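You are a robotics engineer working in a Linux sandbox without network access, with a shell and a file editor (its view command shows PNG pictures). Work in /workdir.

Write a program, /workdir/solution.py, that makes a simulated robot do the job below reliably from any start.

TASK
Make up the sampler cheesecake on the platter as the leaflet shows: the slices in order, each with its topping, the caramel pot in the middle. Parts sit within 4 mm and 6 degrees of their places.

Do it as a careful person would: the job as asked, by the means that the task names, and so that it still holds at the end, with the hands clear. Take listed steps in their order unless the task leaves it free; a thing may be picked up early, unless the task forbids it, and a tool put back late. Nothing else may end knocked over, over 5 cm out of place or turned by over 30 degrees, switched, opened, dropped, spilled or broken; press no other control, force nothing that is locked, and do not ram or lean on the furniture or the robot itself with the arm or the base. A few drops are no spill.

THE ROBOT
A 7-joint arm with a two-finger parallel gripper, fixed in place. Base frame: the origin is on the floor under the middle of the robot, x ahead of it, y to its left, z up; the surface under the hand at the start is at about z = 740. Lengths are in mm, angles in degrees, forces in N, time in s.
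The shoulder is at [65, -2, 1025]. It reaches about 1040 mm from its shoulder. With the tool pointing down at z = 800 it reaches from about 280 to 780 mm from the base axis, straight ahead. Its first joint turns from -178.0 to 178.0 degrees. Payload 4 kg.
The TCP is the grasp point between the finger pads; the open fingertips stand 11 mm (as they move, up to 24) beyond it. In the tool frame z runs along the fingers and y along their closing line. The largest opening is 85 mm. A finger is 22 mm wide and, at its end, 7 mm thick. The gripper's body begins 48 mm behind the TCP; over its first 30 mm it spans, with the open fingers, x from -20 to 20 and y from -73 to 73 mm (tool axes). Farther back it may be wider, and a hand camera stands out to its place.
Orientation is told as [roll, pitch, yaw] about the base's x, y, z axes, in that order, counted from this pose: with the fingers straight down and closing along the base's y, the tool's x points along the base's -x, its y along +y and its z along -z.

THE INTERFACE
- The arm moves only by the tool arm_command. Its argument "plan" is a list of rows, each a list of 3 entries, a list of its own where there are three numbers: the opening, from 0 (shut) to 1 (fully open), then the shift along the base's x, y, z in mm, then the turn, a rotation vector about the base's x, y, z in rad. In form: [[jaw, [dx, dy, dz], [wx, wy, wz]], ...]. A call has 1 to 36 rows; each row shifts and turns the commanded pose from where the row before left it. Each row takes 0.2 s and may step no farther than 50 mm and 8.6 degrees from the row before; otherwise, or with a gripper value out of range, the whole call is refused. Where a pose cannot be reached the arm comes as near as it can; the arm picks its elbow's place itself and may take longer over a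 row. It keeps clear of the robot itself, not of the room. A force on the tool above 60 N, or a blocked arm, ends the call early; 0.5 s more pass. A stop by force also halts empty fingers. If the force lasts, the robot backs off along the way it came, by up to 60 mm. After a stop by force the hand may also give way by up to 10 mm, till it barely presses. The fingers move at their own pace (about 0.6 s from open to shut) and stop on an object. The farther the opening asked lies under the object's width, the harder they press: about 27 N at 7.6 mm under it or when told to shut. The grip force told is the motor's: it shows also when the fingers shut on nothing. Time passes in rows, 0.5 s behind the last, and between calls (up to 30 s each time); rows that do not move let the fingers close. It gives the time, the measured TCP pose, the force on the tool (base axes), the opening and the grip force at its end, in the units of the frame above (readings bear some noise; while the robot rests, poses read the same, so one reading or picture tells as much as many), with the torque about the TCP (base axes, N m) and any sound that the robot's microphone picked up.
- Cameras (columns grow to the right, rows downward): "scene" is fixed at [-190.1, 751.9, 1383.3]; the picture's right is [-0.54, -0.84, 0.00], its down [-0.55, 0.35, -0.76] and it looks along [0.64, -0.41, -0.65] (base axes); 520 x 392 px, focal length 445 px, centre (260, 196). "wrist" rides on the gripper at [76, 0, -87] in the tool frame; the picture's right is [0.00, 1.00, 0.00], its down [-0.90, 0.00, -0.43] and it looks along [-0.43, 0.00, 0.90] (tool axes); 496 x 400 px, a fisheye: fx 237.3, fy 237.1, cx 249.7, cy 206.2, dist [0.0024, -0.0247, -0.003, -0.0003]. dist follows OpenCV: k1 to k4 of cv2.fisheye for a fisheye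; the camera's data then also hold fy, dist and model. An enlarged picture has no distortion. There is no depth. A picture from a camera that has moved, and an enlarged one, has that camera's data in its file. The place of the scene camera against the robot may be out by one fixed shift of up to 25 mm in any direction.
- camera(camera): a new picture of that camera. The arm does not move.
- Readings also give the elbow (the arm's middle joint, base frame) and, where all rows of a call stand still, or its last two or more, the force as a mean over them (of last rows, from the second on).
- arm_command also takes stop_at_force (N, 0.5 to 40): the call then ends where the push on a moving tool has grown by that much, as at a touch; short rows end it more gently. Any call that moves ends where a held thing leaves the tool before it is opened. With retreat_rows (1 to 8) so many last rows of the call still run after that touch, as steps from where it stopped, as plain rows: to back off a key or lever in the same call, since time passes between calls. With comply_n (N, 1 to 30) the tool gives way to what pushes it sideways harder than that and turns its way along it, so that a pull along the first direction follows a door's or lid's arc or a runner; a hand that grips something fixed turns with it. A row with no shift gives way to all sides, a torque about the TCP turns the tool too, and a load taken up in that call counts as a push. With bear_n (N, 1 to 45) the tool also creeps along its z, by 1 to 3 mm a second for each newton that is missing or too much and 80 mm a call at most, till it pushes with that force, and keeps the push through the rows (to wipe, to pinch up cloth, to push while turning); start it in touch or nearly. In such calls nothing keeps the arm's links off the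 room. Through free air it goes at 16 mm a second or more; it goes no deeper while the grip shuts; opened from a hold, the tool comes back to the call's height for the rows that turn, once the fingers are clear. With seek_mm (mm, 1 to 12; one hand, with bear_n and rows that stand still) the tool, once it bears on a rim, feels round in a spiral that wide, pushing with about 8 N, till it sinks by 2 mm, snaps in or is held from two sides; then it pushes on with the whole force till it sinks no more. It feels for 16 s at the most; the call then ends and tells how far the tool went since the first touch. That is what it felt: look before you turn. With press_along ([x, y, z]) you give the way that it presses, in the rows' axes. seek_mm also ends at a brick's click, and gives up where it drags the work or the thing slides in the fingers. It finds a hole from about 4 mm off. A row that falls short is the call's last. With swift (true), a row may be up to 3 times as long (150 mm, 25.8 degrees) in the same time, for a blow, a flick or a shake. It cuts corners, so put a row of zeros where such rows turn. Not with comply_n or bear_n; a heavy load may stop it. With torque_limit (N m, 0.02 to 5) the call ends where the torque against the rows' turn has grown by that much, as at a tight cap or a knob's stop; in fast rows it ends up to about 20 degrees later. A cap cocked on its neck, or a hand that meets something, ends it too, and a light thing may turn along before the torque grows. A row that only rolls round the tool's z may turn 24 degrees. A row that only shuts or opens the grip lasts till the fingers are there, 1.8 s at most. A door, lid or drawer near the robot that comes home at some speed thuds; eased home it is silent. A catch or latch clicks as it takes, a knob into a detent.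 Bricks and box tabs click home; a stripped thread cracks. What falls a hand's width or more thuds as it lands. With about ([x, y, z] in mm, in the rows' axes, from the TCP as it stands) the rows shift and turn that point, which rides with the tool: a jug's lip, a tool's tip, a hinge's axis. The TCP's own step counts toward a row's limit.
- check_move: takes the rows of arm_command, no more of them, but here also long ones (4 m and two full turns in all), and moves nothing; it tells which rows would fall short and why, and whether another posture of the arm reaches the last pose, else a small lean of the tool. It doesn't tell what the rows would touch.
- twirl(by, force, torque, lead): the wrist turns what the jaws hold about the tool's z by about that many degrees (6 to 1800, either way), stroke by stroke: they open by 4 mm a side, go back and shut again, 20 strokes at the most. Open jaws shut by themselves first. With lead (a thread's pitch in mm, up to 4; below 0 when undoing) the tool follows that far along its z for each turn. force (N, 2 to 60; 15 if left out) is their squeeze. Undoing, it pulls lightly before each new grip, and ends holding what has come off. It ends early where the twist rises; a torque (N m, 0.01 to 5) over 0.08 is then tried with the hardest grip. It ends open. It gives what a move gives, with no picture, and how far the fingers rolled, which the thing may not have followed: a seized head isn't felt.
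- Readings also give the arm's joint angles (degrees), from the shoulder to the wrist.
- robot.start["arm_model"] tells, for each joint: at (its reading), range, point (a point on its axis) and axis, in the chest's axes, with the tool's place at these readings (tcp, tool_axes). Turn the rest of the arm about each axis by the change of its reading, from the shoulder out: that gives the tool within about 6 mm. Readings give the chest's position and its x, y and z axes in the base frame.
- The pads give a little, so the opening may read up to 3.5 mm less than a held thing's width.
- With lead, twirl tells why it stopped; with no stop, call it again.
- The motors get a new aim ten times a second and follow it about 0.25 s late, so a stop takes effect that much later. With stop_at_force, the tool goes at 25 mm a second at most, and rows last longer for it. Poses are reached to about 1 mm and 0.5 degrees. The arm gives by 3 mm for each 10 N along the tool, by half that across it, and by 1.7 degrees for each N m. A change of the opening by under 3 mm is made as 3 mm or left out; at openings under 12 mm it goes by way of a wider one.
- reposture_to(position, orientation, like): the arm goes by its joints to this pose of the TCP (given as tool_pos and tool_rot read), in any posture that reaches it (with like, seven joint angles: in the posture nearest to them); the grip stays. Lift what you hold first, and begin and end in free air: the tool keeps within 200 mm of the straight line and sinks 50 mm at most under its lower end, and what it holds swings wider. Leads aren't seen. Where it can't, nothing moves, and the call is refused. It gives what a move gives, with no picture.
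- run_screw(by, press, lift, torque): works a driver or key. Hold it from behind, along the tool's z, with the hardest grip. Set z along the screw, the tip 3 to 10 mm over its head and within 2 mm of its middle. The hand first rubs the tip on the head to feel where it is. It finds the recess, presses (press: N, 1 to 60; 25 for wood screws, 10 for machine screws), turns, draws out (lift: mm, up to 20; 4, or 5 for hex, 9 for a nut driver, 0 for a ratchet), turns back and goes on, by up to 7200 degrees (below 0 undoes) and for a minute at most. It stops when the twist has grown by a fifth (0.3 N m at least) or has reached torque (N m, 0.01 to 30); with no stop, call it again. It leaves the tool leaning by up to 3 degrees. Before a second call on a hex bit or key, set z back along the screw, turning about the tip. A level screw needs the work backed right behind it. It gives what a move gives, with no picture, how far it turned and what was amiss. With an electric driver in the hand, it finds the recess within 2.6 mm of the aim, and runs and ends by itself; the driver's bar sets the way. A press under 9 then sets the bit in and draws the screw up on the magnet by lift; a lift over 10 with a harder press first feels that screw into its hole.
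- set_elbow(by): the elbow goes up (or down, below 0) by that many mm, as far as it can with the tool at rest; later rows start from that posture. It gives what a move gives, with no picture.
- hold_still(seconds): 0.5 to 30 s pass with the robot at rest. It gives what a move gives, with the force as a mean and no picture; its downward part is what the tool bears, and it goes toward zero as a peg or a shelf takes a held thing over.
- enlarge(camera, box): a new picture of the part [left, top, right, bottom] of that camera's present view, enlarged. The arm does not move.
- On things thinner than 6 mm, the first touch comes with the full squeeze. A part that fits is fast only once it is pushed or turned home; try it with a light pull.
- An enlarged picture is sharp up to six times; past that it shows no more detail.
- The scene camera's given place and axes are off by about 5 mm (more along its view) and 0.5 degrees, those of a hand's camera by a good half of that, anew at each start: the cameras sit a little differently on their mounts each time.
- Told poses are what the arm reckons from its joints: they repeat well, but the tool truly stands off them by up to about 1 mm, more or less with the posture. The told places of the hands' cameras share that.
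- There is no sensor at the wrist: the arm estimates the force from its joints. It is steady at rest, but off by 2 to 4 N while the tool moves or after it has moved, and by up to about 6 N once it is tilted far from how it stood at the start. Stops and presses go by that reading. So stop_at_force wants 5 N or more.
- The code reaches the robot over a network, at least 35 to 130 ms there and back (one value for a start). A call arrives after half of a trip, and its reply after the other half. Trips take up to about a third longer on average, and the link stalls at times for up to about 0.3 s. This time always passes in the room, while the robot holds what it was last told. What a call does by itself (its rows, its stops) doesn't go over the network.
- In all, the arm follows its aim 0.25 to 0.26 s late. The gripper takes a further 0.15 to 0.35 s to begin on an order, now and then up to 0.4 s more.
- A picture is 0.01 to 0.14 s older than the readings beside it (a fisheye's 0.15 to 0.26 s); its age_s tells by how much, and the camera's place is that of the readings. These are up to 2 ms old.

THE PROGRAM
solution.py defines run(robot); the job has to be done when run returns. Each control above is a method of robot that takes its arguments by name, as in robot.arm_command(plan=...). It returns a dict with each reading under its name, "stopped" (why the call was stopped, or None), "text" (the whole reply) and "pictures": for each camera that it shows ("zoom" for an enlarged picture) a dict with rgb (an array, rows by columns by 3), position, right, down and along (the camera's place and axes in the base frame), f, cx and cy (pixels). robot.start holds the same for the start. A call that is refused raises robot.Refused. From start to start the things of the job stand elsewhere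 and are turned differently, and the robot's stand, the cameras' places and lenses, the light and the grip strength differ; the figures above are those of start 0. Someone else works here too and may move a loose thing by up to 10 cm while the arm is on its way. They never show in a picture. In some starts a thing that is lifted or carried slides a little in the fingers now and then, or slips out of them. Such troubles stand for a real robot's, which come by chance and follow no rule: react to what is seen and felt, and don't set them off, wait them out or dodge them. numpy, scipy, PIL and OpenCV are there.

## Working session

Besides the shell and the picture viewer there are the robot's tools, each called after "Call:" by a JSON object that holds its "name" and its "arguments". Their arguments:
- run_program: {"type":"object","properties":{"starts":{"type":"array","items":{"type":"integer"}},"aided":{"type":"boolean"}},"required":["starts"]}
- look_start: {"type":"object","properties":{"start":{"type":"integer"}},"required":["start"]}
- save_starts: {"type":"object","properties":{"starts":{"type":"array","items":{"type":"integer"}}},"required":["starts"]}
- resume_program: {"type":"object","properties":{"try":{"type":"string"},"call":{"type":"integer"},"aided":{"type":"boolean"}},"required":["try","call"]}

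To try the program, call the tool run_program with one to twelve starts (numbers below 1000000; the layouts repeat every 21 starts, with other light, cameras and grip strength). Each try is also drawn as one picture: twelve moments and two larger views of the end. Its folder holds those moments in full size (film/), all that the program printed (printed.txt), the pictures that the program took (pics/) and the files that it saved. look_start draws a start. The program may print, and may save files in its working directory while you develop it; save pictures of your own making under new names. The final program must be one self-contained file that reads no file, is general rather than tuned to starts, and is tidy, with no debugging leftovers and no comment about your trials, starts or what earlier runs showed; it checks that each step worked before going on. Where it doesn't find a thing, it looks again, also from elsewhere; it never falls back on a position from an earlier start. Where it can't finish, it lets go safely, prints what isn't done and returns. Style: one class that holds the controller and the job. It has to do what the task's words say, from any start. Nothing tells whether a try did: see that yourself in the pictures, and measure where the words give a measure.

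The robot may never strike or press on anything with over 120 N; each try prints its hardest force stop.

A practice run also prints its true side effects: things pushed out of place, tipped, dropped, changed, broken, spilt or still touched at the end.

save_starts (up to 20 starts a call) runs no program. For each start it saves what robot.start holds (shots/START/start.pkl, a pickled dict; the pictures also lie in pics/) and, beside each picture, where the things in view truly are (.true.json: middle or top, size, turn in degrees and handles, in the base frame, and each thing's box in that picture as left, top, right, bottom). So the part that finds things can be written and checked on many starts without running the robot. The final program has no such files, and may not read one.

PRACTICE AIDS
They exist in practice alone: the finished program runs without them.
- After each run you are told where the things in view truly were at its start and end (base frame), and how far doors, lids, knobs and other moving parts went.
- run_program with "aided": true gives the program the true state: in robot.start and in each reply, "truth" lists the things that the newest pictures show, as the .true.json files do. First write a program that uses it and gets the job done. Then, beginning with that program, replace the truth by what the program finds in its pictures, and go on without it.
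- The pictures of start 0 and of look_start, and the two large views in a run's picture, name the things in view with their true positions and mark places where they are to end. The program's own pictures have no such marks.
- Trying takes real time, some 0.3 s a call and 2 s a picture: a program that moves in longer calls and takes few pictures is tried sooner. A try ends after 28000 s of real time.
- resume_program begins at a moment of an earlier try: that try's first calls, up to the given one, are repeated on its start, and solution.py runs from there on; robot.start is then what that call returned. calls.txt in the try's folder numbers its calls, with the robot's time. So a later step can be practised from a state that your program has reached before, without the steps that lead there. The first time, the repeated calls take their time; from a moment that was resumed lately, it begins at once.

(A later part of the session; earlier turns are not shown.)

```bash
cd /workdir && ls && cat mk.sh && wc -l src/*.py && python3 chk.py 029 2>&1 | tail -30
```

```text
cal0.npy
cal0b.npy
chk.py
col1.py
collect1.py
cols.pkl
data.py
dev.py
edit.py
ev.py
geo1.py
geo2.py
geo3.py
geo4.py
geo5.py
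lay.py
mk.sh
montage.py
mos.py
mounts.pkl
o0.txt
o1.txt
pics
probe_base.py
probe_base2.py
probe_head.py
probe_tail.py
runs
shots
show2.py
show3.py
show4.py
showlog.py
solution.py
src
src_bak1
src_bak2
src_bak3
start0
t1.py
t10.py
t11.py
t12.py
t13.py
t14.py
t15.py
t16.py
t17.py
t18.py
t19.py
t2.py
t20.py
t21.py
t22.py
t23.py
t24.py
t25.py
t26.py
t27.py
t28.py
t3.py
t30.py
t31.py
t32.py
t33.py
t34.py
t35.py
t36.py
t37.py
t38.py
t39.py
t4.py
t40.py
t41.py
t42.py
t43.py
t44.py
t45.py
t46.py
t47.py
t48.py
t49.py
t5.py
t50.py
t51.py
t52.py
t53.py
t54.py
t6.py
t7.py
t8.py
t9.py
tops.pkl
tr.py
v
#!/bin/bash
# mk.sh dev|final
cd /workdir
if [ "$1" = final ]; then cat src/[a-y]_*.py > solution.py; else cat src/*.py > solution.py; fi
python3 -c "import solution" && wc -l solution.py
  192 src/a_geo.py
  186 src/b_vis.py
  313 src/c_map.py
  118 src/d_plan.py
  620 src/e_job.py
   70 src/z_dev.py
 1499 total
029_start201 OK 15 [1.2 1.  0. ] [] aside 4 spikes [] [t575] blackberry slice isn't where it was
029_start202 OK 15 [1.6 1.  0. ] [] aside 3 spikes [] 
029_start203 OK 15 [2.3 1.  0. ] [] aside 0 spikes [] 
029_start204 OK 15 [1.9 1.  0. ] [] aside 4 spikes [] 
029_start205 OK 15 [1.4 1.  0. ] [] aside 3 spikes [] [t381] lemon slice isn't where it was.
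029_start206 OK 15 [2.4 1.  0. ] [] aside 1 spikes [] [t556] caramel pot isn't where it was.
029_start207 OK 15 [2.6 1.  0. ] [] aside 1 spikes [] [t864] meringue isn't where it was.
029_start208 OK 15 [2.2 1.  0. ] [] aside 1 spikes [] 
029_start209 OK 15 [1.7 1.  0. ] [] aside 1 spikes [] [t575] arm stopped: stopped in row 7: the 
029_start210 OK 15 [1.5 1.  0. ] [] aside 1 spikes [] [t365] strawberry slice is out of the fing
029_start211 OK 15 [1.8 0.  0. ] [] aside 2 spikes [] 
029_start212 OK 15 [1.5 0.  0. ] [] aside 0 spikes [] 
```

```bash
cd /workdir && cp -r src src_bak4 && ./mk.sh final && sed -n 1,380p solution.py
```

```text
1429 solution.py
"""Make up the sampler cheesecake: find the parts with the hand camera and set them on the platter.

Lengths are in mm, angles in degrees. A thing is a namespace with a kind, a flavour and a pose (pos, rot),
whose origin is the middle of its foot; a slice's x axis runs from its narrow end to its round end.
"""
from contextlib import suppress
from functools import lru_cache
from itertools import chain, combinations, islice, product
from types import SimpleNamespace

import cv2
import numpy as np
from scipy import ndimage
from scipy.linalg import block_diag
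from scipy.spatial.transform import Rotation

# The leaflet: flavours counter-clockwise (twice round), and the toppings in the order in which they go on.
FLAVOURS = ("strawberry", "lemon", "chocolate", "blackberry")
TOPPINGS = {"chocolate": "truffle", "strawberry": "strawberry", "blackberry": "blackberry", "lemon": "meringue"}

TABLE_Z = 740.0
BOARD_HEIGHT = 10.0
PLATTER_RADIUS, RIM_RADIUS, RIM_HEIGHT, FLOOR_HEIGHT = 96.0, 84.0, 17.0, 12.0
SLICE_MIDDLE = 55.0                     # from the cake's centre to a slice's origin
SLICE_HEIGHT, CRUST_HEIGHT = 34.5, 8.0
RING_SEAT = np.array([5.0, 0.0, 35.8])  # where the topping stands in a slice's cream ring
RING_RADIUS, RING_TUBE, RING_HEIGHT = 14.0, 3.0, 38.3
POT_WALL, CARAMEL_HEIGHT = 3.0, 42.5
PLATTER_LEVELS = FLOOR_HEIGHT + np.array([0, RING_SEAT[2], CARAMEL_HEIGHT])
PROFILES = {                            # (height, radius) of the round things
    "platter": ((0, 88), (RIM_HEIGHT, PLATTER_RADIUS)),
    "pot": ((0, 26), (4, 27.5), (27, 27.5), (50, 27.5)),
    "truffle": ((0, 8), (3, 10.1), (11, 10.5), (16.3, 9.1), (20, 5.2), (21.3, 0.5)),
    "blackberry": ((0, 7.5), (3, 10), (11, 10.5), (16, 9.5), (20, 7), (23, 3)),
    "strawberry": ((0, 8), (3, 10.1), (11, 10.5), (19, 8.3), (25, 4.5), (27, 0.5)),
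    "meringue": ((0, 9), (3, 10.5), (11, 10.4), (15, 9), (19, 6), (26, 0.5)),
}
ROUGHNESS = {"meringue": 1.1, "blackberry": 0.8}  # how far their outlines stray from these profiles

UP = np.array([0.0, 0.0, 1.0])
TOOL_DOWN = np.diag([-1.0, 1.0, -1.0])
SHOULDER = np.array([60.0, 0.0, 1025.0])
UPPER_ARM, FOREARM, WRIST_TO_TCP = 420.8, 314.4, 309.5
FULL_OPENING = 85.0
CAMERA_PLACE = np.array([76.0, 0.0, -87.0])
CAMERA_AXES = np.array([[0, 1, 0], [-0.9018, 0, -0.4322], [-0.4322, 0, 0.9018]])


# ---------------------------------------------------------------- geometry

def unit(v):
    return v / np.maximum(np.linalg.norm(v, axis=-1, keepdims=True), 1e-9)


def turn(axis, degrees):
    return Rotation.from_rotvec(np.radians(degrees) * unit(np.asarray(axis, float))).as_matrix()


def heading(degrees):
    return np.array([np.cos(np.radians(degrees)), np.sin(np.radians(degrees)), 0.0])


def bearing(v):
    return np.degrees(np.arctan2(v[1], v[0]))


def wrap(degrees, period=360.0):
    return (degrees + period / 2) % period - period / 2


def angle_between(a, b):
    return np.degrees(np.arccos(np.clip(unit(a) @ unit(b), -1, 1)))


def swing(a, b):
    """The least rotation that takes direction a to direction b."""
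    return turn(np.cross(a, b), angle_between(a, b))


def level_distance(a, b):
    return np.linalg.norm((a - b)[..., :2], axis=-1)


def circle(radius, height, count):
    a = np.linspace(0, 2 * np.pi, count, endpoint=False)
    return np.c_[radius * np.cos(a), radius * np.sin(a), np.full(count, height)]


def make_thing(kind, flavour, pos, rot=np.eye(3)):
    return SimpleNamespace(kind=kind, flavour=flavour, pos=np.array(pos, float), rot=np.array(rot, float))


def posed(thing, pos, rot):
    return make_thing(thing.kind, thing.flavour, pos, rot)


def placed(thing, points):
    """Points of a thing's own frame, in the frame that it stands in."""
    return points @ thing.rot.T + thing.pos


def tilt(thing):
    return angle_between(thing.rot[:, 2], UP)


def is_topping(thing):
    return thing.kind in TOPPINGS.values()


def alike(a, b):
    return (a.kind, a.flavour) == (b.kind, b.flavour)


def name(thing):
    return thing.kind if is_topping(thing) or not thing.flavour else f"{thing.flavour} {thing.kind}"


@lru_cache
def slice_plan():
    """The corners of a slice's foot, counter-clockwise."""
    arc = [80 * heading(a) for a in np.linspace(-21.25, 21.25, 7)]
    return np.array([[30, -10.6, 0], *arc, [30, 10.6, 0]]) - [SLICE_MIDDLE, 0, 0]


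@lru_cache
def mesh(kind):
    """Points on a thing's surface, dense enough to stand for it when clearances are checked."""
    if kind == "slice":
        plan = slice_plan()
        rim = np.vstack([np.linspace(a, b, int(np.linalg.norm(b - a) / 5) + 1, endpoint=False)
                         for a, b in zip(plan, np.roll(plan, -1, 0))])
        walls = [rim + z * UP for z in np.linspace(0, SLICE_HEIGHT, 5)]
        ring = circle(RING_RADIUS + 1, RING_HEIGHT + RING_TUBE, 16) + RING_SEAT * [1, 1, 0]
        return np.vstack([*walls, ring, 0.8 * rim[::2] + SLICE_HEIGHT * UP])
    return np.vstack([circle(r, z, 72 if r > 50 else 24) for z, r in PROFILES[kind]])


def middle(thing):
    points = mesh(thing.kind)
    return placed(thing, (points.min(0) + points.max(0)) / 2)


def lowest(thing):
    return placed(thing, mesh(thing.kind))[:, 2].min()


def radius(thing):
    return np.linalg.norm(placed(thing, mesh(thing.kind)) - middle(thing), axis=1).max()


def overlap(a, b):
    return np.linalg.norm(middle(a) - middle(b)) < 0.75 * (radius(a) + radius(b))


def fingertip(opening):
    """How far the fingertips stand beyond the TCP; they swing on a four-bar link."""
    return np.sqrt(57.5 ** 2 - (opening / 2 - 5.5) ** 2) - 33


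def hand_boxes(opening):
    """Boxes (low corner, high corner) in the tool frame that enclose pads, links, body, camera and wrist."""
    tip, half = fingertip(opening), opening / 2
    finger = np.array([[[-11, half, tip - 38], [11, half + 7, tip]],
                       [[-8, half, tip - 38], [8, half + 14, tip - 9]],
                       [[-14, half, tip - 60], [14, half + 22, tip - 36]],
                       [[-20, half - 3, -78], [20, max(half + 32, 64), tip - 54]]])
    other = np.sort(finger * [1, -1, 1], axis=1)
    rest = [[[-20, -45, -78], [20, 45, -48]],
            [[-48, -48, -360], [48, 48, -78]],
            [[40, -48, -150], [100, 48, -78]]]
    return np.concatenate([finger, other, rest])


def box_corners(boxes):
    return np.stack([boxes[:, [i, j, k], [0, 1, 2]] for i, j, k in product((0, 1), repeat=3)], axis=1)


def within_reach(pos, rot, slack=0.0):
    """Whether the arm, with its elbow up, holds this tool pose with some room (less the slack) left in every joint."""
    x, _, z = rot.T
    arm = pos - WRIST_TO_TCP * z - SHOULDER
    span, out = np.linalg.norm(arm), np.hypot(*arm[:2])
    if not 290 - 5 * slack < span < 724 + slack or out < 130 - 2 * slack:
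        return False
    side = unit(np.cross(arm, UP))
    bend = np.degrees(np.arccos((FOREARM ** 2 + span ** 2 - UPPER_ARM ** 2) / (2 * FOREARM * span)))
    forearm = turn(side, -bend) @ unit(arm)
    flex = np.cross(z, forearm)
    roll = angle_between(np.cross(flex, z), x)
    return 12 - slack < angle_between(forearm, z) < 112 + slack and angle_between(flex, side) < 100 + 2 * slack \
        and roll < 158 + slack


# ---------------------------------------------------------------- pictures

def make_view(picture, eye, white):
    """A picture as log colours relative to white, with its camera and a mask of the pixels that can be used."""
    log = np.log(cv2.GaussianBlur(picture["rgb"].astype(np.float32), (0, 0), 0.9) + 4) - np.float32(white)
    centre = np.array([picture["cx"], picture["cy"]]) - 0.5
    rows, columns = np.indices(log.shape[:2])
    clear = np.hypot(columns - centre[0], rows - centre[1]) < 1.6 * picture["f"]
    return SimpleNamespace(log=log, colours=colour_masks(cv2.GaussianBlur(log, (0, 0), 1)), clear=np.uint8(clear),
                           f=picture["f"], centre=centre, eye=np.array(eye, float),
                           axes=np.array([picture["right"], picture["down"], picture["along"]], float))


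def changed(record, **values):
    return SimpleNamespace(**{**vars(record), **values})


def mounted(view, mount):
    """The view with its camera corrected by the shift and turn of its mount."""
    return changed(view, eye=view.eye + mount[:3] @ view.axes,
                   axes=Rotation.from_rotvec(mount[3:]).as_matrix().T @ view.axes)


def project(view, points):
    local = (points - view.eye) @ view.axes.T
    return local[..., :2] / np.maximum(local[..., 2:], 1.0) * view.f + view.centre


def sample(view, points, image=None):
    """The picture's values where these points (an array of rows and columns of them) show."""
    at = np.clip(project(view, points), -9, 9999).astype(np.float32)
    if image is None:
        return cv2.remap(view.log, at, None, cv2.INTER_LINEAR, borderMode=cv2.BORDER_REPLICATE)
    return cv2.remap(image, at, None, cv2.INTER_NEAREST)


def blank_out(view, points, margin=1.0):
    """Mark the convex body round these points as hiding what lies behind it."""
    depth = (points - view.eye) @ view.axes[2]
    if depth.min() > 5:
        hull = cv2.convexHull(np.clip(project(view, points), -9999, 9999).round().astype(np.int32))
        cv2.fillConvexPoly(view.clear, hull, 0)
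        cv2.polylines(view.clear, [hull], True, 0, int(min(2 * margin * view.f / depth.mean(), 99)) + 1)


def hidden_by(view, others, target):
    """The view without what the other things may hide of the target: their parts in front of it or above it."""
    view = changed(view, clear=view.clear.copy())
    centre, top = middle(target), placed(target, mesh(target.kind))[:, 2].max()
    for other in others:
        points = placed(other, mesh(other.kind))
        in_front = (level_distance(points, view.eye) < level_distance(centre, view.eye)) & (points[:, 2] > centre[2])
        points = points[in_front | (points[:, 2] > top + 3)]
        if len(points) > 2:
            blank_out(view, points)
    return view


# ---------------------------------------------------------------- fitting shapes to edges

def slice_edges(eye):
    """Points and tangents of the edges of a slice that show from eye, in the slice's frame."""
    plan = slice_plan()
    ahead = np.roll(plan, -1, 0)
    along = unit(ahead - plan)
    facing = np.sum(np.cross(along, UP) * unit(eye - plan - 17 * UP), axis=1)
    above = eye[2] > SLICE_HEIGHT
    parts = []
    for a, b, tangent, front in zip(plan, ahead, along, facing):
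        count = int(np.linalg.norm(b - a) / 3)
        line = a + (np.arange(count)[:, None] + 0.5) / count * (b - a)
        for z, shows in ((SLICE_HEIGHT, above or front > 0), (CRUST_HEIGHT, front > 0.3),
                         (0, front > 0.1 or not above)):
            if shows:
                parts.append((line + z * UP, np.tile(tangent, (count, 1))))
    for corner in plan[facing * np.roll(facing, 1) < 0]:
        if abs(unit(eye - corner)[2]) < 0.95:
            parts.append((corner + np.linspace(4, 31, 8)[:, None] * UP, np.tile(UP, (8, 1))))
    points, tangents = map(np.vstack, zip(*parts))
    if not above:
        return points, tangents
    ray = unit(eye - points)
    at_ring = points + ray * ((RING_HEIGHT - points[:, 2]) / ray[:, 2])[:, None]
    shows = level_distance(at_ring, RING_SEAT) > RING_RADIUS + RING_TUBE + 1
    spokes = circle(1, 0, 24)
    ring, tangent = RING_SEAT * [1, 1, 0] + RING_HEIGHT * UP + RING_RADIUS * spokes, np.cross(UP, spokes)
    tube = RING_TUBE * unit(np.cross(tangent, eye - ring))
    return np.vstack([points[shows], ring + tube, ring - tube]), np.vstack([tangents[shows], tangent, tangent])


def silhouette(kind, eye, count=48):
    """Points and tangents along the outline of a convex thing as seen from eye, in the thing's frame."""
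    points = mesh(kind)
    look = unit(points.mean(0) - eye)
    across = unit(np.cross(look, [0.6, 0.8, 0.01]))
    local = (points - eye) @ np.array([across, np.cross(look, across), look]).T
    flat = (local[:, :2] / local[:, 2:] * 1000).astype(np.float32)
    order = cv2.convexHull(flat, returnPoints=False)[:, 0]
    order = np.r_[order, order[0]]
    run = np.r_[0, np.cumsum(np.linalg.norm(np.diff(flat[order], axis=0), axis=1))]
    at = np.linspace(0, run[-1], 2 * count, endpoint=False)
    loop = np.stack([np.interp(at, run, c) for c in points[order].T], axis=1)
    return loop[::2], unit(loop[1::2] - np.roll(loop[1::2], 1, 0))


def edges(thing, eye):
    """Points on the edges of a thing that show from eye, and the directions across these edges."""
    local_eye = (eye - thing.pos) @ thing.rot
    if thing.kind == "slice":
        points, tangents = slice_edges(local_eye)
    elif thing.kind == "platter":
        points = np.vstack([circle(r, RIM_HEIGHT, 72) for r in (PLATTER_RADIUS, RIM_RADIUS)])
        tangents = unit(np.cross(UP, points))
    else:
        points, tangents = silhouette(thing.kind, local_eye)
        if thing.kind == "pot" and local_eye[2] > 60:
            height, outer = PROFILES["pot"][-1]
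            filling = circle(outer - POT_WALL, CARAMEL_HEIGHT, 48)
            filling = filling[filling[:, :2] @ local_eye[:2] < 0]
            rim = np.vstack([circle(outer, height, 48), circle(outer - POT_WALL, height, 48), filling])
            points, tangents = np.vstack([points, rim]), np.vstack([tangents, unit(np.cross(UP, rim))])
    return placed(thing, points), unit(np.cross(tangents, points - local_eye)) @ thing.rot.T


def find_edges(view, thing, reach):
    """Search across the thing's edges. Gives the points, normals, offsets to the edges found, and their strength."""
    points, normals = edges(thing, view.eye)
    keep = sample(view, points[None], view.clear)[0] > 0
    points, normals = points[keep], normals[keep]
    if not len(points):
        return points, normals, np.zeros(0), np.zeros(0)
    pixel = np.linalg.norm(points.mean(0) - view.eye) / view.f
    step = max(0.7 * pixel, reach / 12, 0.15)
    count = max(int(round(reach / step)), 2)
    offsets = np.arange(-count - 1, count + 2) * step
    lines = points[:, None] + offsets[:, None] * normals[:, None]
    aside = max(pixel, 0.4) * unit(np.cross(normals, points - view.eye))[:, None]
    colours = sum(sample(view, lines + k * aside) for k in (-1, 0, 1)) / 3
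    change = colours[:, 2:] - colours[:, :-2]
    strength = np.linalg.norm(change - 0.6 * change.mean(2, keepdims=True), axis=2)
    offsets = offsets[1:-1]
    best = np.argmax(strength * np.exp(-0.5 * (offsets / reach) ** 2), axis=1)
    rows, inner = np.arange(len(points)), np.clip(best, 1, len(offsets) - 2)
    before, peak, after = (strength[rows, inner + k] for k in (-1, 0, 1))
    between = np.clip(0.5 * (before - after) / np.minimum(before - 2 * peak + after, -1e-6), -1, 1)
    return points, normals, offsets[inner] + step * between, peak / (peak + 0.04)


def edge_equations(view, thing, reach):
    """Weighted equations for a small shift and turn of the thing about its origin that meets the edges found."""
    points, normals, offsets, strength = find_edges(view, thing, reach)
    pixel = np.linalg.norm(thing.pos - view.eye) / view.f
    weights = np.sqrt(strength / (1 + (offsets / (0.5 * reach)) ** 2)) / max(pixel, 0.3)
    return np.c_[normals, np.cross(points - thing.pos, normals)] * weights[:, None], offsets * weights


def fit(thing, views, reaches, free=(0, 1, 2, 3, 4, 5)):
    """Move a thing onto its edges in the views. Free lists what may change: shifts along and turns about x, y, z.

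    The arm's errors leave several views a little out of line, so the thing gets a small shift of its own in each.
    """
    free, own = list(free), np.zeros((len(views), 2))
    for reach in reaches:
        rows, offsets = zip(*(edge_equations(view, posed(thing, thing.pos + [*shift, 0], thing.rot), reach)
                              for view, shift in zip(views, own)))
        rows = np.c_[np.vstack(rows)[:, free], block_diag(*(row[:, :2] for row in rows))]
        stiffness = 4 * reach ** 3 if len(views) > 1 else 1e9
        damping = np.diag(np.r_[np.array([1, 1, 1, 150, 150, 150])[free], np.full(own.size, stiffness)])
        pull = np.r_[np.zeros(len(free)), stiffness * own.ravel()]
        change, step = np.linalg.solve(rows.T @ rows + damping, rows.T @ np.concatenate(offsets) - pull), np.zeros(6)
        step[free], own = change[:len(free)], own + change[len(free):].reshape(-1, 2)
        thing = posed(thing, thing.pos + step[:3], Rotation.from_rotvec(step[3:]).as_matrix() @ thing.rot)
    return thing


def agreement(thing, views):
    """The share of a thing's edges that the views bear out: near 0.7 or more where it truly is."""
    scores, roughness = [], ROUGHNESS.get(thing.kind, 0.6)
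    for view in views:
        seen = fit(thing, [view], (2, 1.5, 1), (0, 1)) if len(views) > 1 else thing
        slack = max(roughness, np.linalg.norm(thing.pos - view.eye) / view.f)
        _, _, offsets, strength = find_edges(view, seen, 3 * slack)
        scores.append(strength * np.exp(-0.5 * (offsets / slack) ** 2))
    scores = np.concatenate(scores)
    return scores.sum() / max(len(scores), 15)

# ---------------------------------------------------------------- finding things
```

```bash
cd /workdir && sed -n 380,812p solution.py
```

```text
# ---------------------------------------------------------------- finding things

CELL = 2.0
OVERVIEW, SURVEY = (110, 50, 390, 330), (100, 30, 400, 330)  # parts of the hand camera's picture
SURVEY_SHIFTS = (0, 60, -60, 30, -30)    # sideways, so that each new look at the table is from elsewhere
CALIBRATION_VIEWS = (                   # the hand's twist and lean, and the ray from its camera to the platter
    (180, 20, (0, 0, 330)), (180, 0, (-130, -40, 230)), (180, 0, (130, -40, 230)), (90, 0, (0, 0, 240)),
    (30, 0, (0, 0, 240)), (180, 0, (0, 0, 240)), (180, 12, (130, -70, 230)), (180, 12, (-130, -70, 230)),
    (270, 0, (0, 0, 240)), (330, 0, (0, 0, 240)))
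WOOD_TO_WHITE = np.array([-0.41, -0.62, -0.88])
LEAFLET_SLANT = 0.3                     # the least that the leaflet's stand leans back for each mm of height


def colour_masks(log):
    """Which pixels look like what. Mostly tints count, so that shadows and exposure matter little."""
    red, blue = log[..., 0] - log[..., 1], log[..., 2] - log[..., 1]
    hue, depth = np.degrees(np.arctan2(blue, red)), np.hypot(red, blue)
    masks = {"wood": (abs(red - 0.24) < 0.11) & (abs(blue + 0.32) < 0.14) & (abs(red + blue + 0.07) < 0.085),
             "board": (abs(red + 0.1) < 0.075) & (abs(blue - 0.07) < 0.08),
             "white": (abs(red - 0.04) < 0.075) & (abs(blue + 0.065) < 0.1),
             "cream": (abs(red - 0.075) < 0.075) & (abs(blue + 0.14) < 0.085),
             "strawberry": (hue < 18) & ((hue > -19) & (depth > 0.28) | (hue > -40) & (depth > 0.85)),
             "lemon": (abs(hue + 80) < 12) & (depth > 0.35),
             "chocolate": (abs(hue + 33) < 14) & (abs(depth - 0.5) < 0.3) & (log[..., 1] < -1),
             "blackberry": (abs(hue - 48) < 26) & (depth > 0.2),
             "caramel": (abs(hue + 61) < 7) & (depth > 0.85) | (red < -0.22) & (blue > 0.12)}
    return {name: mask.astype(np.uint8) for name, mask in masks.items()}


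def colour_name(thing):
    return "cream" if thing.kind == "meringue" else thing.flavour


def level_grid(centre, half, cell=CELL):
    x, y = np.meshgrid(*(np.arange(c - half, c + half, cell) for c in centre[:2]))
    return np.stack([x, y, np.zeros_like(x)], axis=-1)


def disc(size):
    return cv2.getStructuringElement(cv2.MORPH_ELLIPSE, (2 * int(size / CELL) + 1,) * 2)


def disc_mean(image, size):
    return cv2.filter2D(image.astype(np.float32), -1, disc(size) / np.float32(disc(size).sum()))


def peaks(score, least, apart):
    """Cells of the highest scores, best first, no two of them nearer than apart."""
    score = score.copy()
    while score.max() > least:
        row, column = np.unravel_index(score.argmax(), score.shape)
        yield row, column
        cv2.circle(score, (int(column), int(row)), int(apart / CELL), 0, -1)


def find_platter(view, around):
    """Where the view best shows a rim of the platter's size that is lighter than its surroundings all round."""
    grid = level_grid(around, 750, 4.0) + (TABLE_Z + RIM_HEIGHT) * UP
    light = sample(view, grid).min(axis=2)
    seen = sample(view, grid, view.clear).astype(bool)
    votes = np.zeros(light.shape)
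    for spoke in circle(1, 0, 48):
        inner, outer = (np.round(-spoke[1::-1] * r / 4).astype(int) for r in (89, 104))
        contrast = np.roll(light, inner, (0, 1)) - np.roll(light, outer, (0, 1))
        votes += np.clip(contrast, -0.1, 0.25) * np.roll(seen, inner, (0, 1)) * np.roll(seen, outer, (0, 1))
    guess = make_thing("platter", None, grid[np.unravel_index(votes.argmax(), votes.shape)] - RIM_HEIGHT * UP)
    return fit(guess, [view], (6, 4, 3, 2), (0, 1))


def calibrate(views, platter):
    """The platter's place and the camera's mount that best suit where the platter appears in views from all round."""
    rows, offsets = [], []
    for view in views:
        rough = find_platter(view, platter.pos)
        ray = unit(rough.pos - view.eye)
        guesses = [posed(rough, rough.pos + along * ray, rough.rot) for along in (-14, -7, 0, 7, 14)]
        seen = best_fit(guesses, [view], (6, 5, 4, 3, 2, 1.5, 1, 1), (0, 1, 2))
        weight = (2 * np.eye(3) - 1.4 * np.outer(ray, ray)) * (agreement(seen, [view]) > 0.5)
        rows.append(weight @ np.c_[np.eye(3)[:, :2], -view.axes.T, -np.cross(view.axes, seen.pos - view.eye).T])
        offsets.append(weight @ (seen.pos - platter.pos))
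    rows, prior = np.vstack(rows), np.diag([0.01] * 2 + [1 / 3 ** 2] * 3 + [1 / 0.006 ** 2] * 3)
    change = np.linalg.solve(rows.T @ rows + prior, rows.T @ np.concatenate(offsets))
    return posed(platter, platter.pos + [*change[:2], 0], platter.rot), change[2:]


def rib_bearing(platter, views):
    """The bearing of one of the ribs of the empty platter: the darkest of the spokes, taken eight at a time."""
    angles = np.arange(0, 360, 0.5)
    spokes = circle(1, 0, len(angles))[:, None] * np.linspace(42, 76, 18)[:, None] + platter.pos + FLOOR_HEIGHT * UP
    darkness = 0
    for view in views:
        light = sample(view, spokes).mean(axis=2)
        dip = ndimage.median_filter(light, (25, 1), mode="wrap") - light
        darkness = darkness + (np.clip(dip, 0, 0.3) * sample(view, spokes, view.clear)).mean(axis=1)
    darkness = ndimage.gaussian_filter1d(darkness.reshape(8, -1).sum(axis=0), 3, mode="wrap")
    return angles[darkness.argmax()]


def cake_spin(platter, slices, views):
    """By how much the slices on the platter stand turned about its centre: first by colour, then by their edges."""
    def spun(thing, spin):
        return posed(thing, platter.pos + turn(UP, spin) @ (thing.pos - platter.pos), turn(UP, spin) @ thing.rot)

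    def share(thing):
        return vote(views, placed(thing, 0.9 * slice_plan() + SLICE_HEIGHT * UP)[None], thing.flavour).mean()

    spin = ndimage.gaussian_filter1d([sum(share(spun(t, s)) for t in slices) for s in range(-90, 90)], 2).argmax() - 90
    slices, rests = [spun(thing, spin) for thing in slices], []
    for thing in slices:
        others = [other for other in slices if other is not thing]
        found = fit(thing, [hidden_by(view, others, thing) for view in views], (3, 2, 1.5, 1), (0, 1, 5))
        rests.append(wrap(bearing(found.pos - platter.pos) - bearing(thing.pos - platter.pos)))
    return spin + np.median(rests)


def vote(views, grid, name):
    """The share of the views that see this colour at each point of the grid. Glare lies straight under a camera."""
    seen, count = 1e-3, 0
    for view in views:
        weight = sample(view, grid, view.clear) * np.where(level_distance(grid, view.eye) < 70, 0.2, 1.0)
        seen, count = seen + weight, count + weight * sample(view, grid, view.colours[name])
    return count / seen


def patches(mask, least_area):
    """The outlines of the large patches of a mask, the largest first."""
    mask = cv2.morphologyEx(mask.astype(np.uint8), cv2.MORPH_OPEN, disc(5))
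    outlines = cv2.findContours(mask, cv2.RETR_EXTERNAL, cv2.CHAIN_APPROX_NONE)[0]
    return sorted((o for o in outlines if cv2.contourArea(o) * CELL ** 2 > least_area), key=cv2.contourArea)[::-1]


def filled(shape, outline):
    return cv2.fillPoly(np.zeros(shape, np.uint8), [np.round(outline).astype(np.int32)], 1) > 0


def longest_line(points, ways):
    """Of the lines across any of these directions, the one with the most points on it: its direction and offset."""
    best = (0,)
    for way in ways:
        along = np.sort(points @ way)
        counts = np.searchsorted(along, along + 2 * CELL) - np.arange(len(along))
        if counts.max() > best[0]:
            best = counts.max(), way, along[counts.argmax()] + CELL
    return best[1:]


def map_table(views, platter):
    """The table as a grid: its heights, the room free of leaflet and cloth, what stands up from it, and the wall."""
    grid = level_grid(platter.pos, 700) + TABLE_Z * UP
    shape = grid.shape[:2]
    off_platter = level_distance(grid, platter.pos) > PLATTER_RADIUS + 8
    height, clutter = np.full(shape, TABLE_Z), [np.zeros((0, 3))]
    for outline in patches((vote(views, grid + BOARD_HEIGHT * UP, "board") > 0.4) & off_platter, 20000):
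        board = filled(shape, cv2.boxPoints(cv2.minAreaRect(outline)))
        height[board] += BOARD_HEIGHT
        clutter.append(grid[board & ~ndimage.binary_erosion(board)] + BOARD_HEIGHT * UP)

    wood = vote(views, grid, "wood") > 0.3
    outline = np.vstack(patches(wood | (height > TABLE_Z), 20000))[:, 0]
    border = grid[outline[:, 1], outline[:, 0]]
    facing = bearing(platter.pos - SHOULDER)
    back, front = longest_line(border, [heading(facing + a) for a in np.arange(-50, 50, 0.25)])
    right = np.cross(back, UP)
    top = (grid @ back > front) & (level_distance(grid, SHOULDER) < 1000)
    for side in (-right, right):
        edge = longest_line(border[(border - platter.pos) @ side > 2 * PLATTER_RADIUS], [side])[1]
        top &= grid @ side < edge

    blocked = ~top | (sum(sample(view, grid, view.clear) for view in views) == 0)
    for outline in patches((vote(views, grid, "white") > 0.5) & ~wood & top & off_platter, 8000):
        blocked |= filled(shape, cv2.convexHull(outline)) & ~wood
        foot = grid[outline[::5, 0, 1], outline[::5, 0, 0]]
        clutter += [foot + z * (UP + LEAFLET_SLANT * back) for z in range(0, 300, 15)]
    rooms = ndimage.label(~blocked)[0]
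    free = rooms == np.bincount(rooms[~blocked]).argmax()
    return SimpleNamespace(grid=grid, height=height, room=CELL * ndimage.distance_transform_edt(free),
                           clutter=np.vstack(clutter), right=right, wall=edge)


def cells(table, points):
    at = np.clip(np.round((points - table.grid[0, 0])[..., :2] / CELL).astype(int), 0, len(table.grid) - 1)
    return at[..., 1], at[..., 0]


def candidates(views, table, kinds, height, size):
    """Things of these kinds and flavours where the views see patches of their colours; the clearest first."""
    found = []
    for kind, flavour in kinds:
        share = vote(views, table.grid + height * UP, colour_name(make_thing(kind, flavour, UP)))
        score = (disc_mean(share, size) - disc_mean(share, 2.5 * size)) * (table.room > 5)
        for cell in peaks(score, 0.25 if kind in TOPPINGS.values() else 0.12, 2.2 * size):
            found.append((score[cell], make_thing(kind, flavour, [*table.grid[cell][:2], table.height[cell]])))
    return [thing for _, thing in sorted(found, key=lambda pair: -pair[0])]


def showing(thing, views):
    """The views that show most of a thing."""
    return [view for view in views if sample(view, placed(thing, mesh(thing.kind))[None], view.clear).mean() > 0.5]


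def best_fit(guesses, views, reaches, free=range(6), score=agreement):
    return max((fit(guess, views, reaches, free) for guess in guesses), key=lambda thing: score(thing, views))


def turned(thing, rot):
    """The thing with another rotation, but the same middle."""
    other = posed(thing, thing.pos, rot)
    return posed(thing, thing.pos + middle(thing) - middle(other), rot)


def find_level_pose(guess, views):
    """Fit a thing of which only the place is roughly known, taking it to stand upright."""
    if guess.kind == "slice":
        spun = [turned(guess, turn(UP, a)) for a in range(0, 360, 30)]
        return best_fit(spun, views, (10, 10, 8, 6, 4, 3, 2), (0, 1, 2, 5))
    reach = 4 if is_topping(guess) else 8
    shifted = [posed(guess, guess.pos + shift, np.eye(3)) for shift in np.vstack([np.zeros(3), circle(reach, 0, 6)])]
    return fit(best_fit(shifted, views, (reach, 0.8 * reach, 3, 2), (0, 1)), views, (3, 2, 1.5), (0, 1, 2))


def spins(thing):
    """A slice turned in steps about its cream ring, which looks the same from all sides."""
    for angle in range(0, 360, 20):
        rot = thing.rot @ turn(UP, angle)
        yield posed(thing, placed(thing, RING_SEAT) - rot @ RING_SEAT, rot)


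def find_large_pose(guess, views):
    """Fit a slice or the pot: level or leaning on an edge first, then a slice that lies on another face."""
    level, reaches = find_level_pose(guess, views), (7, 6, 5, 4, 3, 2, 1.5)
    leans = [np.eye(3)] + [turn(heading(a), 17) for a in range(0, 360, 60)]
    found = best_fit([turned(level, lean @ level.rot) for lean in leans], views, reaches)
    if guess.kind == "slice" and agreement(found, views) < 0.65:
        found = best_fit(spins(found), views, reaches[2:])
    if guess.kind == "slice" and agreement(found, views) < 0.55:
        faces = [swing(down, -UP) for down in (heading(112.5), heading(-112.5), heading(0), heading(180))]
        rests = [turn(UP, a) @ face for a in range(0, 360, 30) for face in faces + [turn(heading(0), 180)]]
        found = best_fit([found] + [turned(guess, rest) for rest in rests], views, (10, 8, *reaches))
    return found


def gap_to(levels, thing):
    """From a thing's lowest point up or down to the nearest of these heights."""
    return min(levels - lowest(thing), key=abs)


def find_topping_pose(guess, views, levels):
    """Fit a topping in whichever way it stands or lies on a surface at one of these heights."""
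    def score(thing, _):
        return agreement(thing, views) - 0.02 * np.clip(abs(gap_to(levels, thing)) - 1, 0, 5) + 0.02 * (tilt(thing) < 12)

    rough = fit(guess, views, (8, 6, 5, 4, 3), (0, 1, 2))
    poses = [turned(rough, turn(heading(a), lean)) for lean, count in ((0, 1), (52, 8), (100, 12), (145, 6), (180, 1))
             for a in np.arange(count) * 360 / count]
    poses += [posed(thing, thing.pos + gap_to(levels - 2, thing) * UP + 2 * UP, thing.rot) for thing in poses]
    return best_fit(poses, views, (5, 4, 3, 2.5, 2, 1.5, 1.5), score=score)


def colour_share(thing, views):
    """How much of the thing shows its colour, in the view that shows it best."""
    points = mesh(thing.kind)
    inside = placed(thing, points.mean(axis=0) + 0.6 * (points - points.mean(axis=0)))[None]
    return max(sample(view, inside, view.colours[colour_name(thing)] & view.clear).mean() for view in views)


def find_strays(wanted, centre, views):
    """Places on top of the cake where a topping like the wanted one may lie, the likeliest first."""
    spots = level_grid(centre, RIM_RADIUS, 8.0).reshape(-1, 3) + (centre[2] + FLOOR_HEIGHT + RING_SEAT[2]) * UP
    guesses = [make_thing(wanted.kind, wanted.flavour, spot) for spot in spots]
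    guesses = [g for g in guesses if level_distance(g.pos, centre) < RIM_RADIUS and colour_share(g, views) > 0.3]
    guesses = sorted((fit(g, views, (5, 4, 3, 2), (0, 1, 2)) for g in guesses), key=lambda g: -agreement(g, views))
    return [g for k, g in enumerate(guesses) if not any(overlap(g, other) for other in guesses[:k])]


def upright(thing):
    return turned(thing, swing(thing.rot[:, 2], UP) @ thing.rot)


def find_standing_pose(guess, views, levels):
    """Fit a slice or the pot closely. It is taken to stand level on a surface unless the views speak against that."""
    free = best_fit([guess, find_large_pose(guess, views)], views, (3, 2, 1.5, 1, 1))
    level = upright(free)
    level = fit(posed(level, level.pos + gap_to(levels, level) * UP, level.rot), views, (4, 3, 2, 1.5, 1, 1), (0, 1, 5))
    return level if agreement(level, views) > agreement(free, views) - 0.08 else free


def at_rest(thing, levels):
    """The thing as it must stand on a surface at one of these heights, if it is close to that."""
    axis, lean = thing.rot[:, 2], tilt(thing)
    if lean < (30 if is_topping(thing) else 3):
        thing = upright(thing)
    elif thing.kind != "slice":
        thing = turned(thing, turn(UP, bearing(axis)) @ turn(heading(90), lean))
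    gap = gap_to(levels, thing)
    return posed(thing, thing.pos + gap * UP, thing.rot) if abs(gap) < 3.5 else thing


def find_held_pose(held, view):
    """How a thing appears to sit between the pads, along which it may have slid or turned; all in the tool frame."""
    free, angles = ((2,), (0,)) if is_topping(held) else ((0, 2, 4), (0, -12, 12))
    guesses = [turned(posed(held, held.pos + slide * UP, held.rot), turn(heading(90), angle) @ held.rot)
               for slide, angle in product((0, 5, 10), angles)]
    slid = best_fit(guesses, [view], (4, 3, 2, 1.5, 1, 0.7, 0.7), free)
    same = fit(held, [view], (2, 1.5, 1, 0.7, 0.7), free)
    return slid if agreement(slid, [view]) > agreement(same, [view]) + 0.05 else same


def differ(a, b, distance, angle):
    """Whether two poses of a thing are farther apart than this; a round thing's spin doesn't count."""
    axes = (0, 2) if a.kind == "slice" else (2,)
    return np.linalg.norm(middle(a) - middle(b)) > distance \
        or any(angle_between(a.rot[:, k], b.rot[:, k]) > angle for k in axes)

# ---------------------------------------------------------------- holds and paths

GAP = 4.0                               # between an open pad and the thing
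HOVER = 60.0                            # how far above a grip the hand looks before it goes down
CARRY_Z = 820.0                         # the lowest that hand and load go on their way
MOST_LEAN = 62.0
MOST_ROUNDS = 16                        # how often the table is looked over anew before the job is given up
WELL_SEATED = np.array([2.4, 3.5])      # a part just set down is set anew if it is off by more than this, or turned
STILL_SEATED = np.array([3.6, 5.5])     # later on, with others round it, it is left alone up to this
TOUCH, MOST_SQUEEZE = 0.4, 6.0          # grip forces in N; more would dent soft food
SQUEEZES = {                            # how far under a thing's outer width the fingers go, and the force that holds it
    "slice": (1.3, 2.0), "pot": (5.0, 5.0), "truffle": (1.1, 1.2), "strawberry": (1.1, 1.2),
    "blackberry": (1.4, 1.0), "meringue": (1.7, 1.2)}
BOX_MARGINS = np.array([0, 0.5, 2, 4] * 2 + [4, 8, 8])
GRIPS = {                               # the point between the pads, and how far behind the fingertips it may lie
    "slice": (np.array([3.0, 0, 23]), (10, 5)),
    "pot": (np.array([0.0, 0, 45]), (6.5, 5)),
    "topping": (np.array([0.0, 0, 11]), (4.5, 3)),
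}


def drops(thing):
    """From how far above a surface a thing may be let go."""
    return (0.5, 1.5, 2.5) if is_topping(thing) else (0.3,)


def grip_width(held):
    """The width between the pads of a thing whose pose is given in the tool frame."""
    return np.ptp(mesh(held.kind) @ held.rot[1])


def centred(held):
    across = placed(held, mesh(held.kind))[:, 1]
    return posed(held, held.pos - [0, (across.min() + across.max()) / 2, 0], held.rot)


def seen_from(thing, pos, rot):
    return posed(thing, (thing.pos - pos) @ rot, rot.T @ thing.rot)


def carried(held, pos, rot):
    return posed(held, pos + rot @ held.pos, rot @ held.rot)


def tool_pose(held, thing):
    """The pose of the tool when what it holds stands as the thing does."""
    rot = thing.rot @ held.rot.T
    return thing.pos - rot @ held.pos, rot


def way_out(rot):
    """The direction along the pads that is nearest to straight up."""
    return unit(UP - rot[2, 1] * rot[:, 1])


def holds(thing):
    """The ways to hold a thing, each as a penalty and the thing's pose in the tool frame."""
    anchor, depths = GRIPS["topping" if is_topping(thing) else thing.kind]
    angles = (90, -90, 22.5, -22.5, 157.5, -157.5) if thing.kind == "slice" else range(0, 360, 15)
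    for spin, slant in product(angles, range(-180, 180, 6)):
        rot = turn(heading(90), slant) @ TOOL_DOWN @ turn(UP, spin)
        up = rot @ thing.rot[2]
        if -up[2] < np.cos(np.radians(MOST_LEAN)) or (abs(up[1]) > 0.3 and thing.kind != "slice"):
            continue
        tip = fingertip(grip_width(posed(thing, anchor, rot)))
        for depth, aside in product(depths, (0, -5, 5)):
            held = centred(posed(thing, [aside, 0, tip - depth] - rot @ anchor, rot))
            yield 0.08 * abs(slant) + 0.4 * abs(aside) + 2 * (depth < depths[0]) + 12 * (spin % 15 > 0), held


def resting_sides(held, thing):
    """Groups of directions of a thing's frame that may point down when it is set aside, the most useful first."""
    if held.kind == "slice":
        flanks = [heading(112.5), heading(-112.5)]
    else:
        flanks = [unit(sign * np.cross(held.rot[1], UP) + 0.15 * UP) for sign in (-1, 1)]
    return [-UP], flanks if tilt(thing) > 125 else [], [-thing.rot[2]]


def resting(held, down, spot):
    """The thing on a spot of the table, with this direction of its own frame pointing down."""
    thing = posed(held, spot, swing(down, -UP))
    return posed(thing, 2 * spot - [*middle(thing)[:2], lowest(thing)], thing.rot)


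def polar(pos, rot):
    """A tool pose as distance, bearing, height, lean and twist; in these terms straight paths suit the arm."""
    facing = bearing(pos - SHOULDER)
    own = turn(UP, -facing) @ rot
    lean = swing(-UP, own[:, 2])
    twist = bearing((lean.T @ own @ TOOL_DOWN)[:, 0]) % 360
    return np.r_[level_distance(pos, SHOULDER), facing, pos[2], Rotation.from_matrix(lean).as_rotvec(), twist]


def from_polar(values):
    distance, facing, height, *lean, twist = values
    rot = turn(UP, facing) @ Rotation.from_rotvec(lean).as_matrix() @ turn(UP, twist) @ TOOL_DOWN
    return SHOULDER * [1, 1, 0] + distance * heading(facing) + height * UP, rot


def sweep(start, end):
    """Tool poses in short steps from one pose to another."""
    a, b = polar(*start), polar(*end)
    turning = abs(b[1] - a[1]) + abs(b[6] - a[6]) + np.degrees(np.linalg.norm(b[3:6] - a[3:6]))
    count = int(max(np.linalg.norm(end[0] - start[0]) / 30, turning / 7.5)) + 2
    return [from_polar(values) for values in np.linspace(a, b, count)]


def camera_pose(eye, lean, twist=180.0):
    """The tool pose that puts the camera at eye; with a lean of 25 and no other twist it looks straight down."""
    rot = turn(UP, bearing(eye - SHOULDER) + twist) @ turn(heading(90), lean) @ TOOL_DOWN
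    return eye - rot @ CAMERA_PLACE, rot


def camera_ray(pos, rot, target):
    """From the hand's camera to the target: to the right, down and ahead in the picture."""
    return CAMERA_AXES @ ((target - pos) @ rot - CAMERA_PLACE)

# ---------------------------------------------------------------- the controller and the job
```

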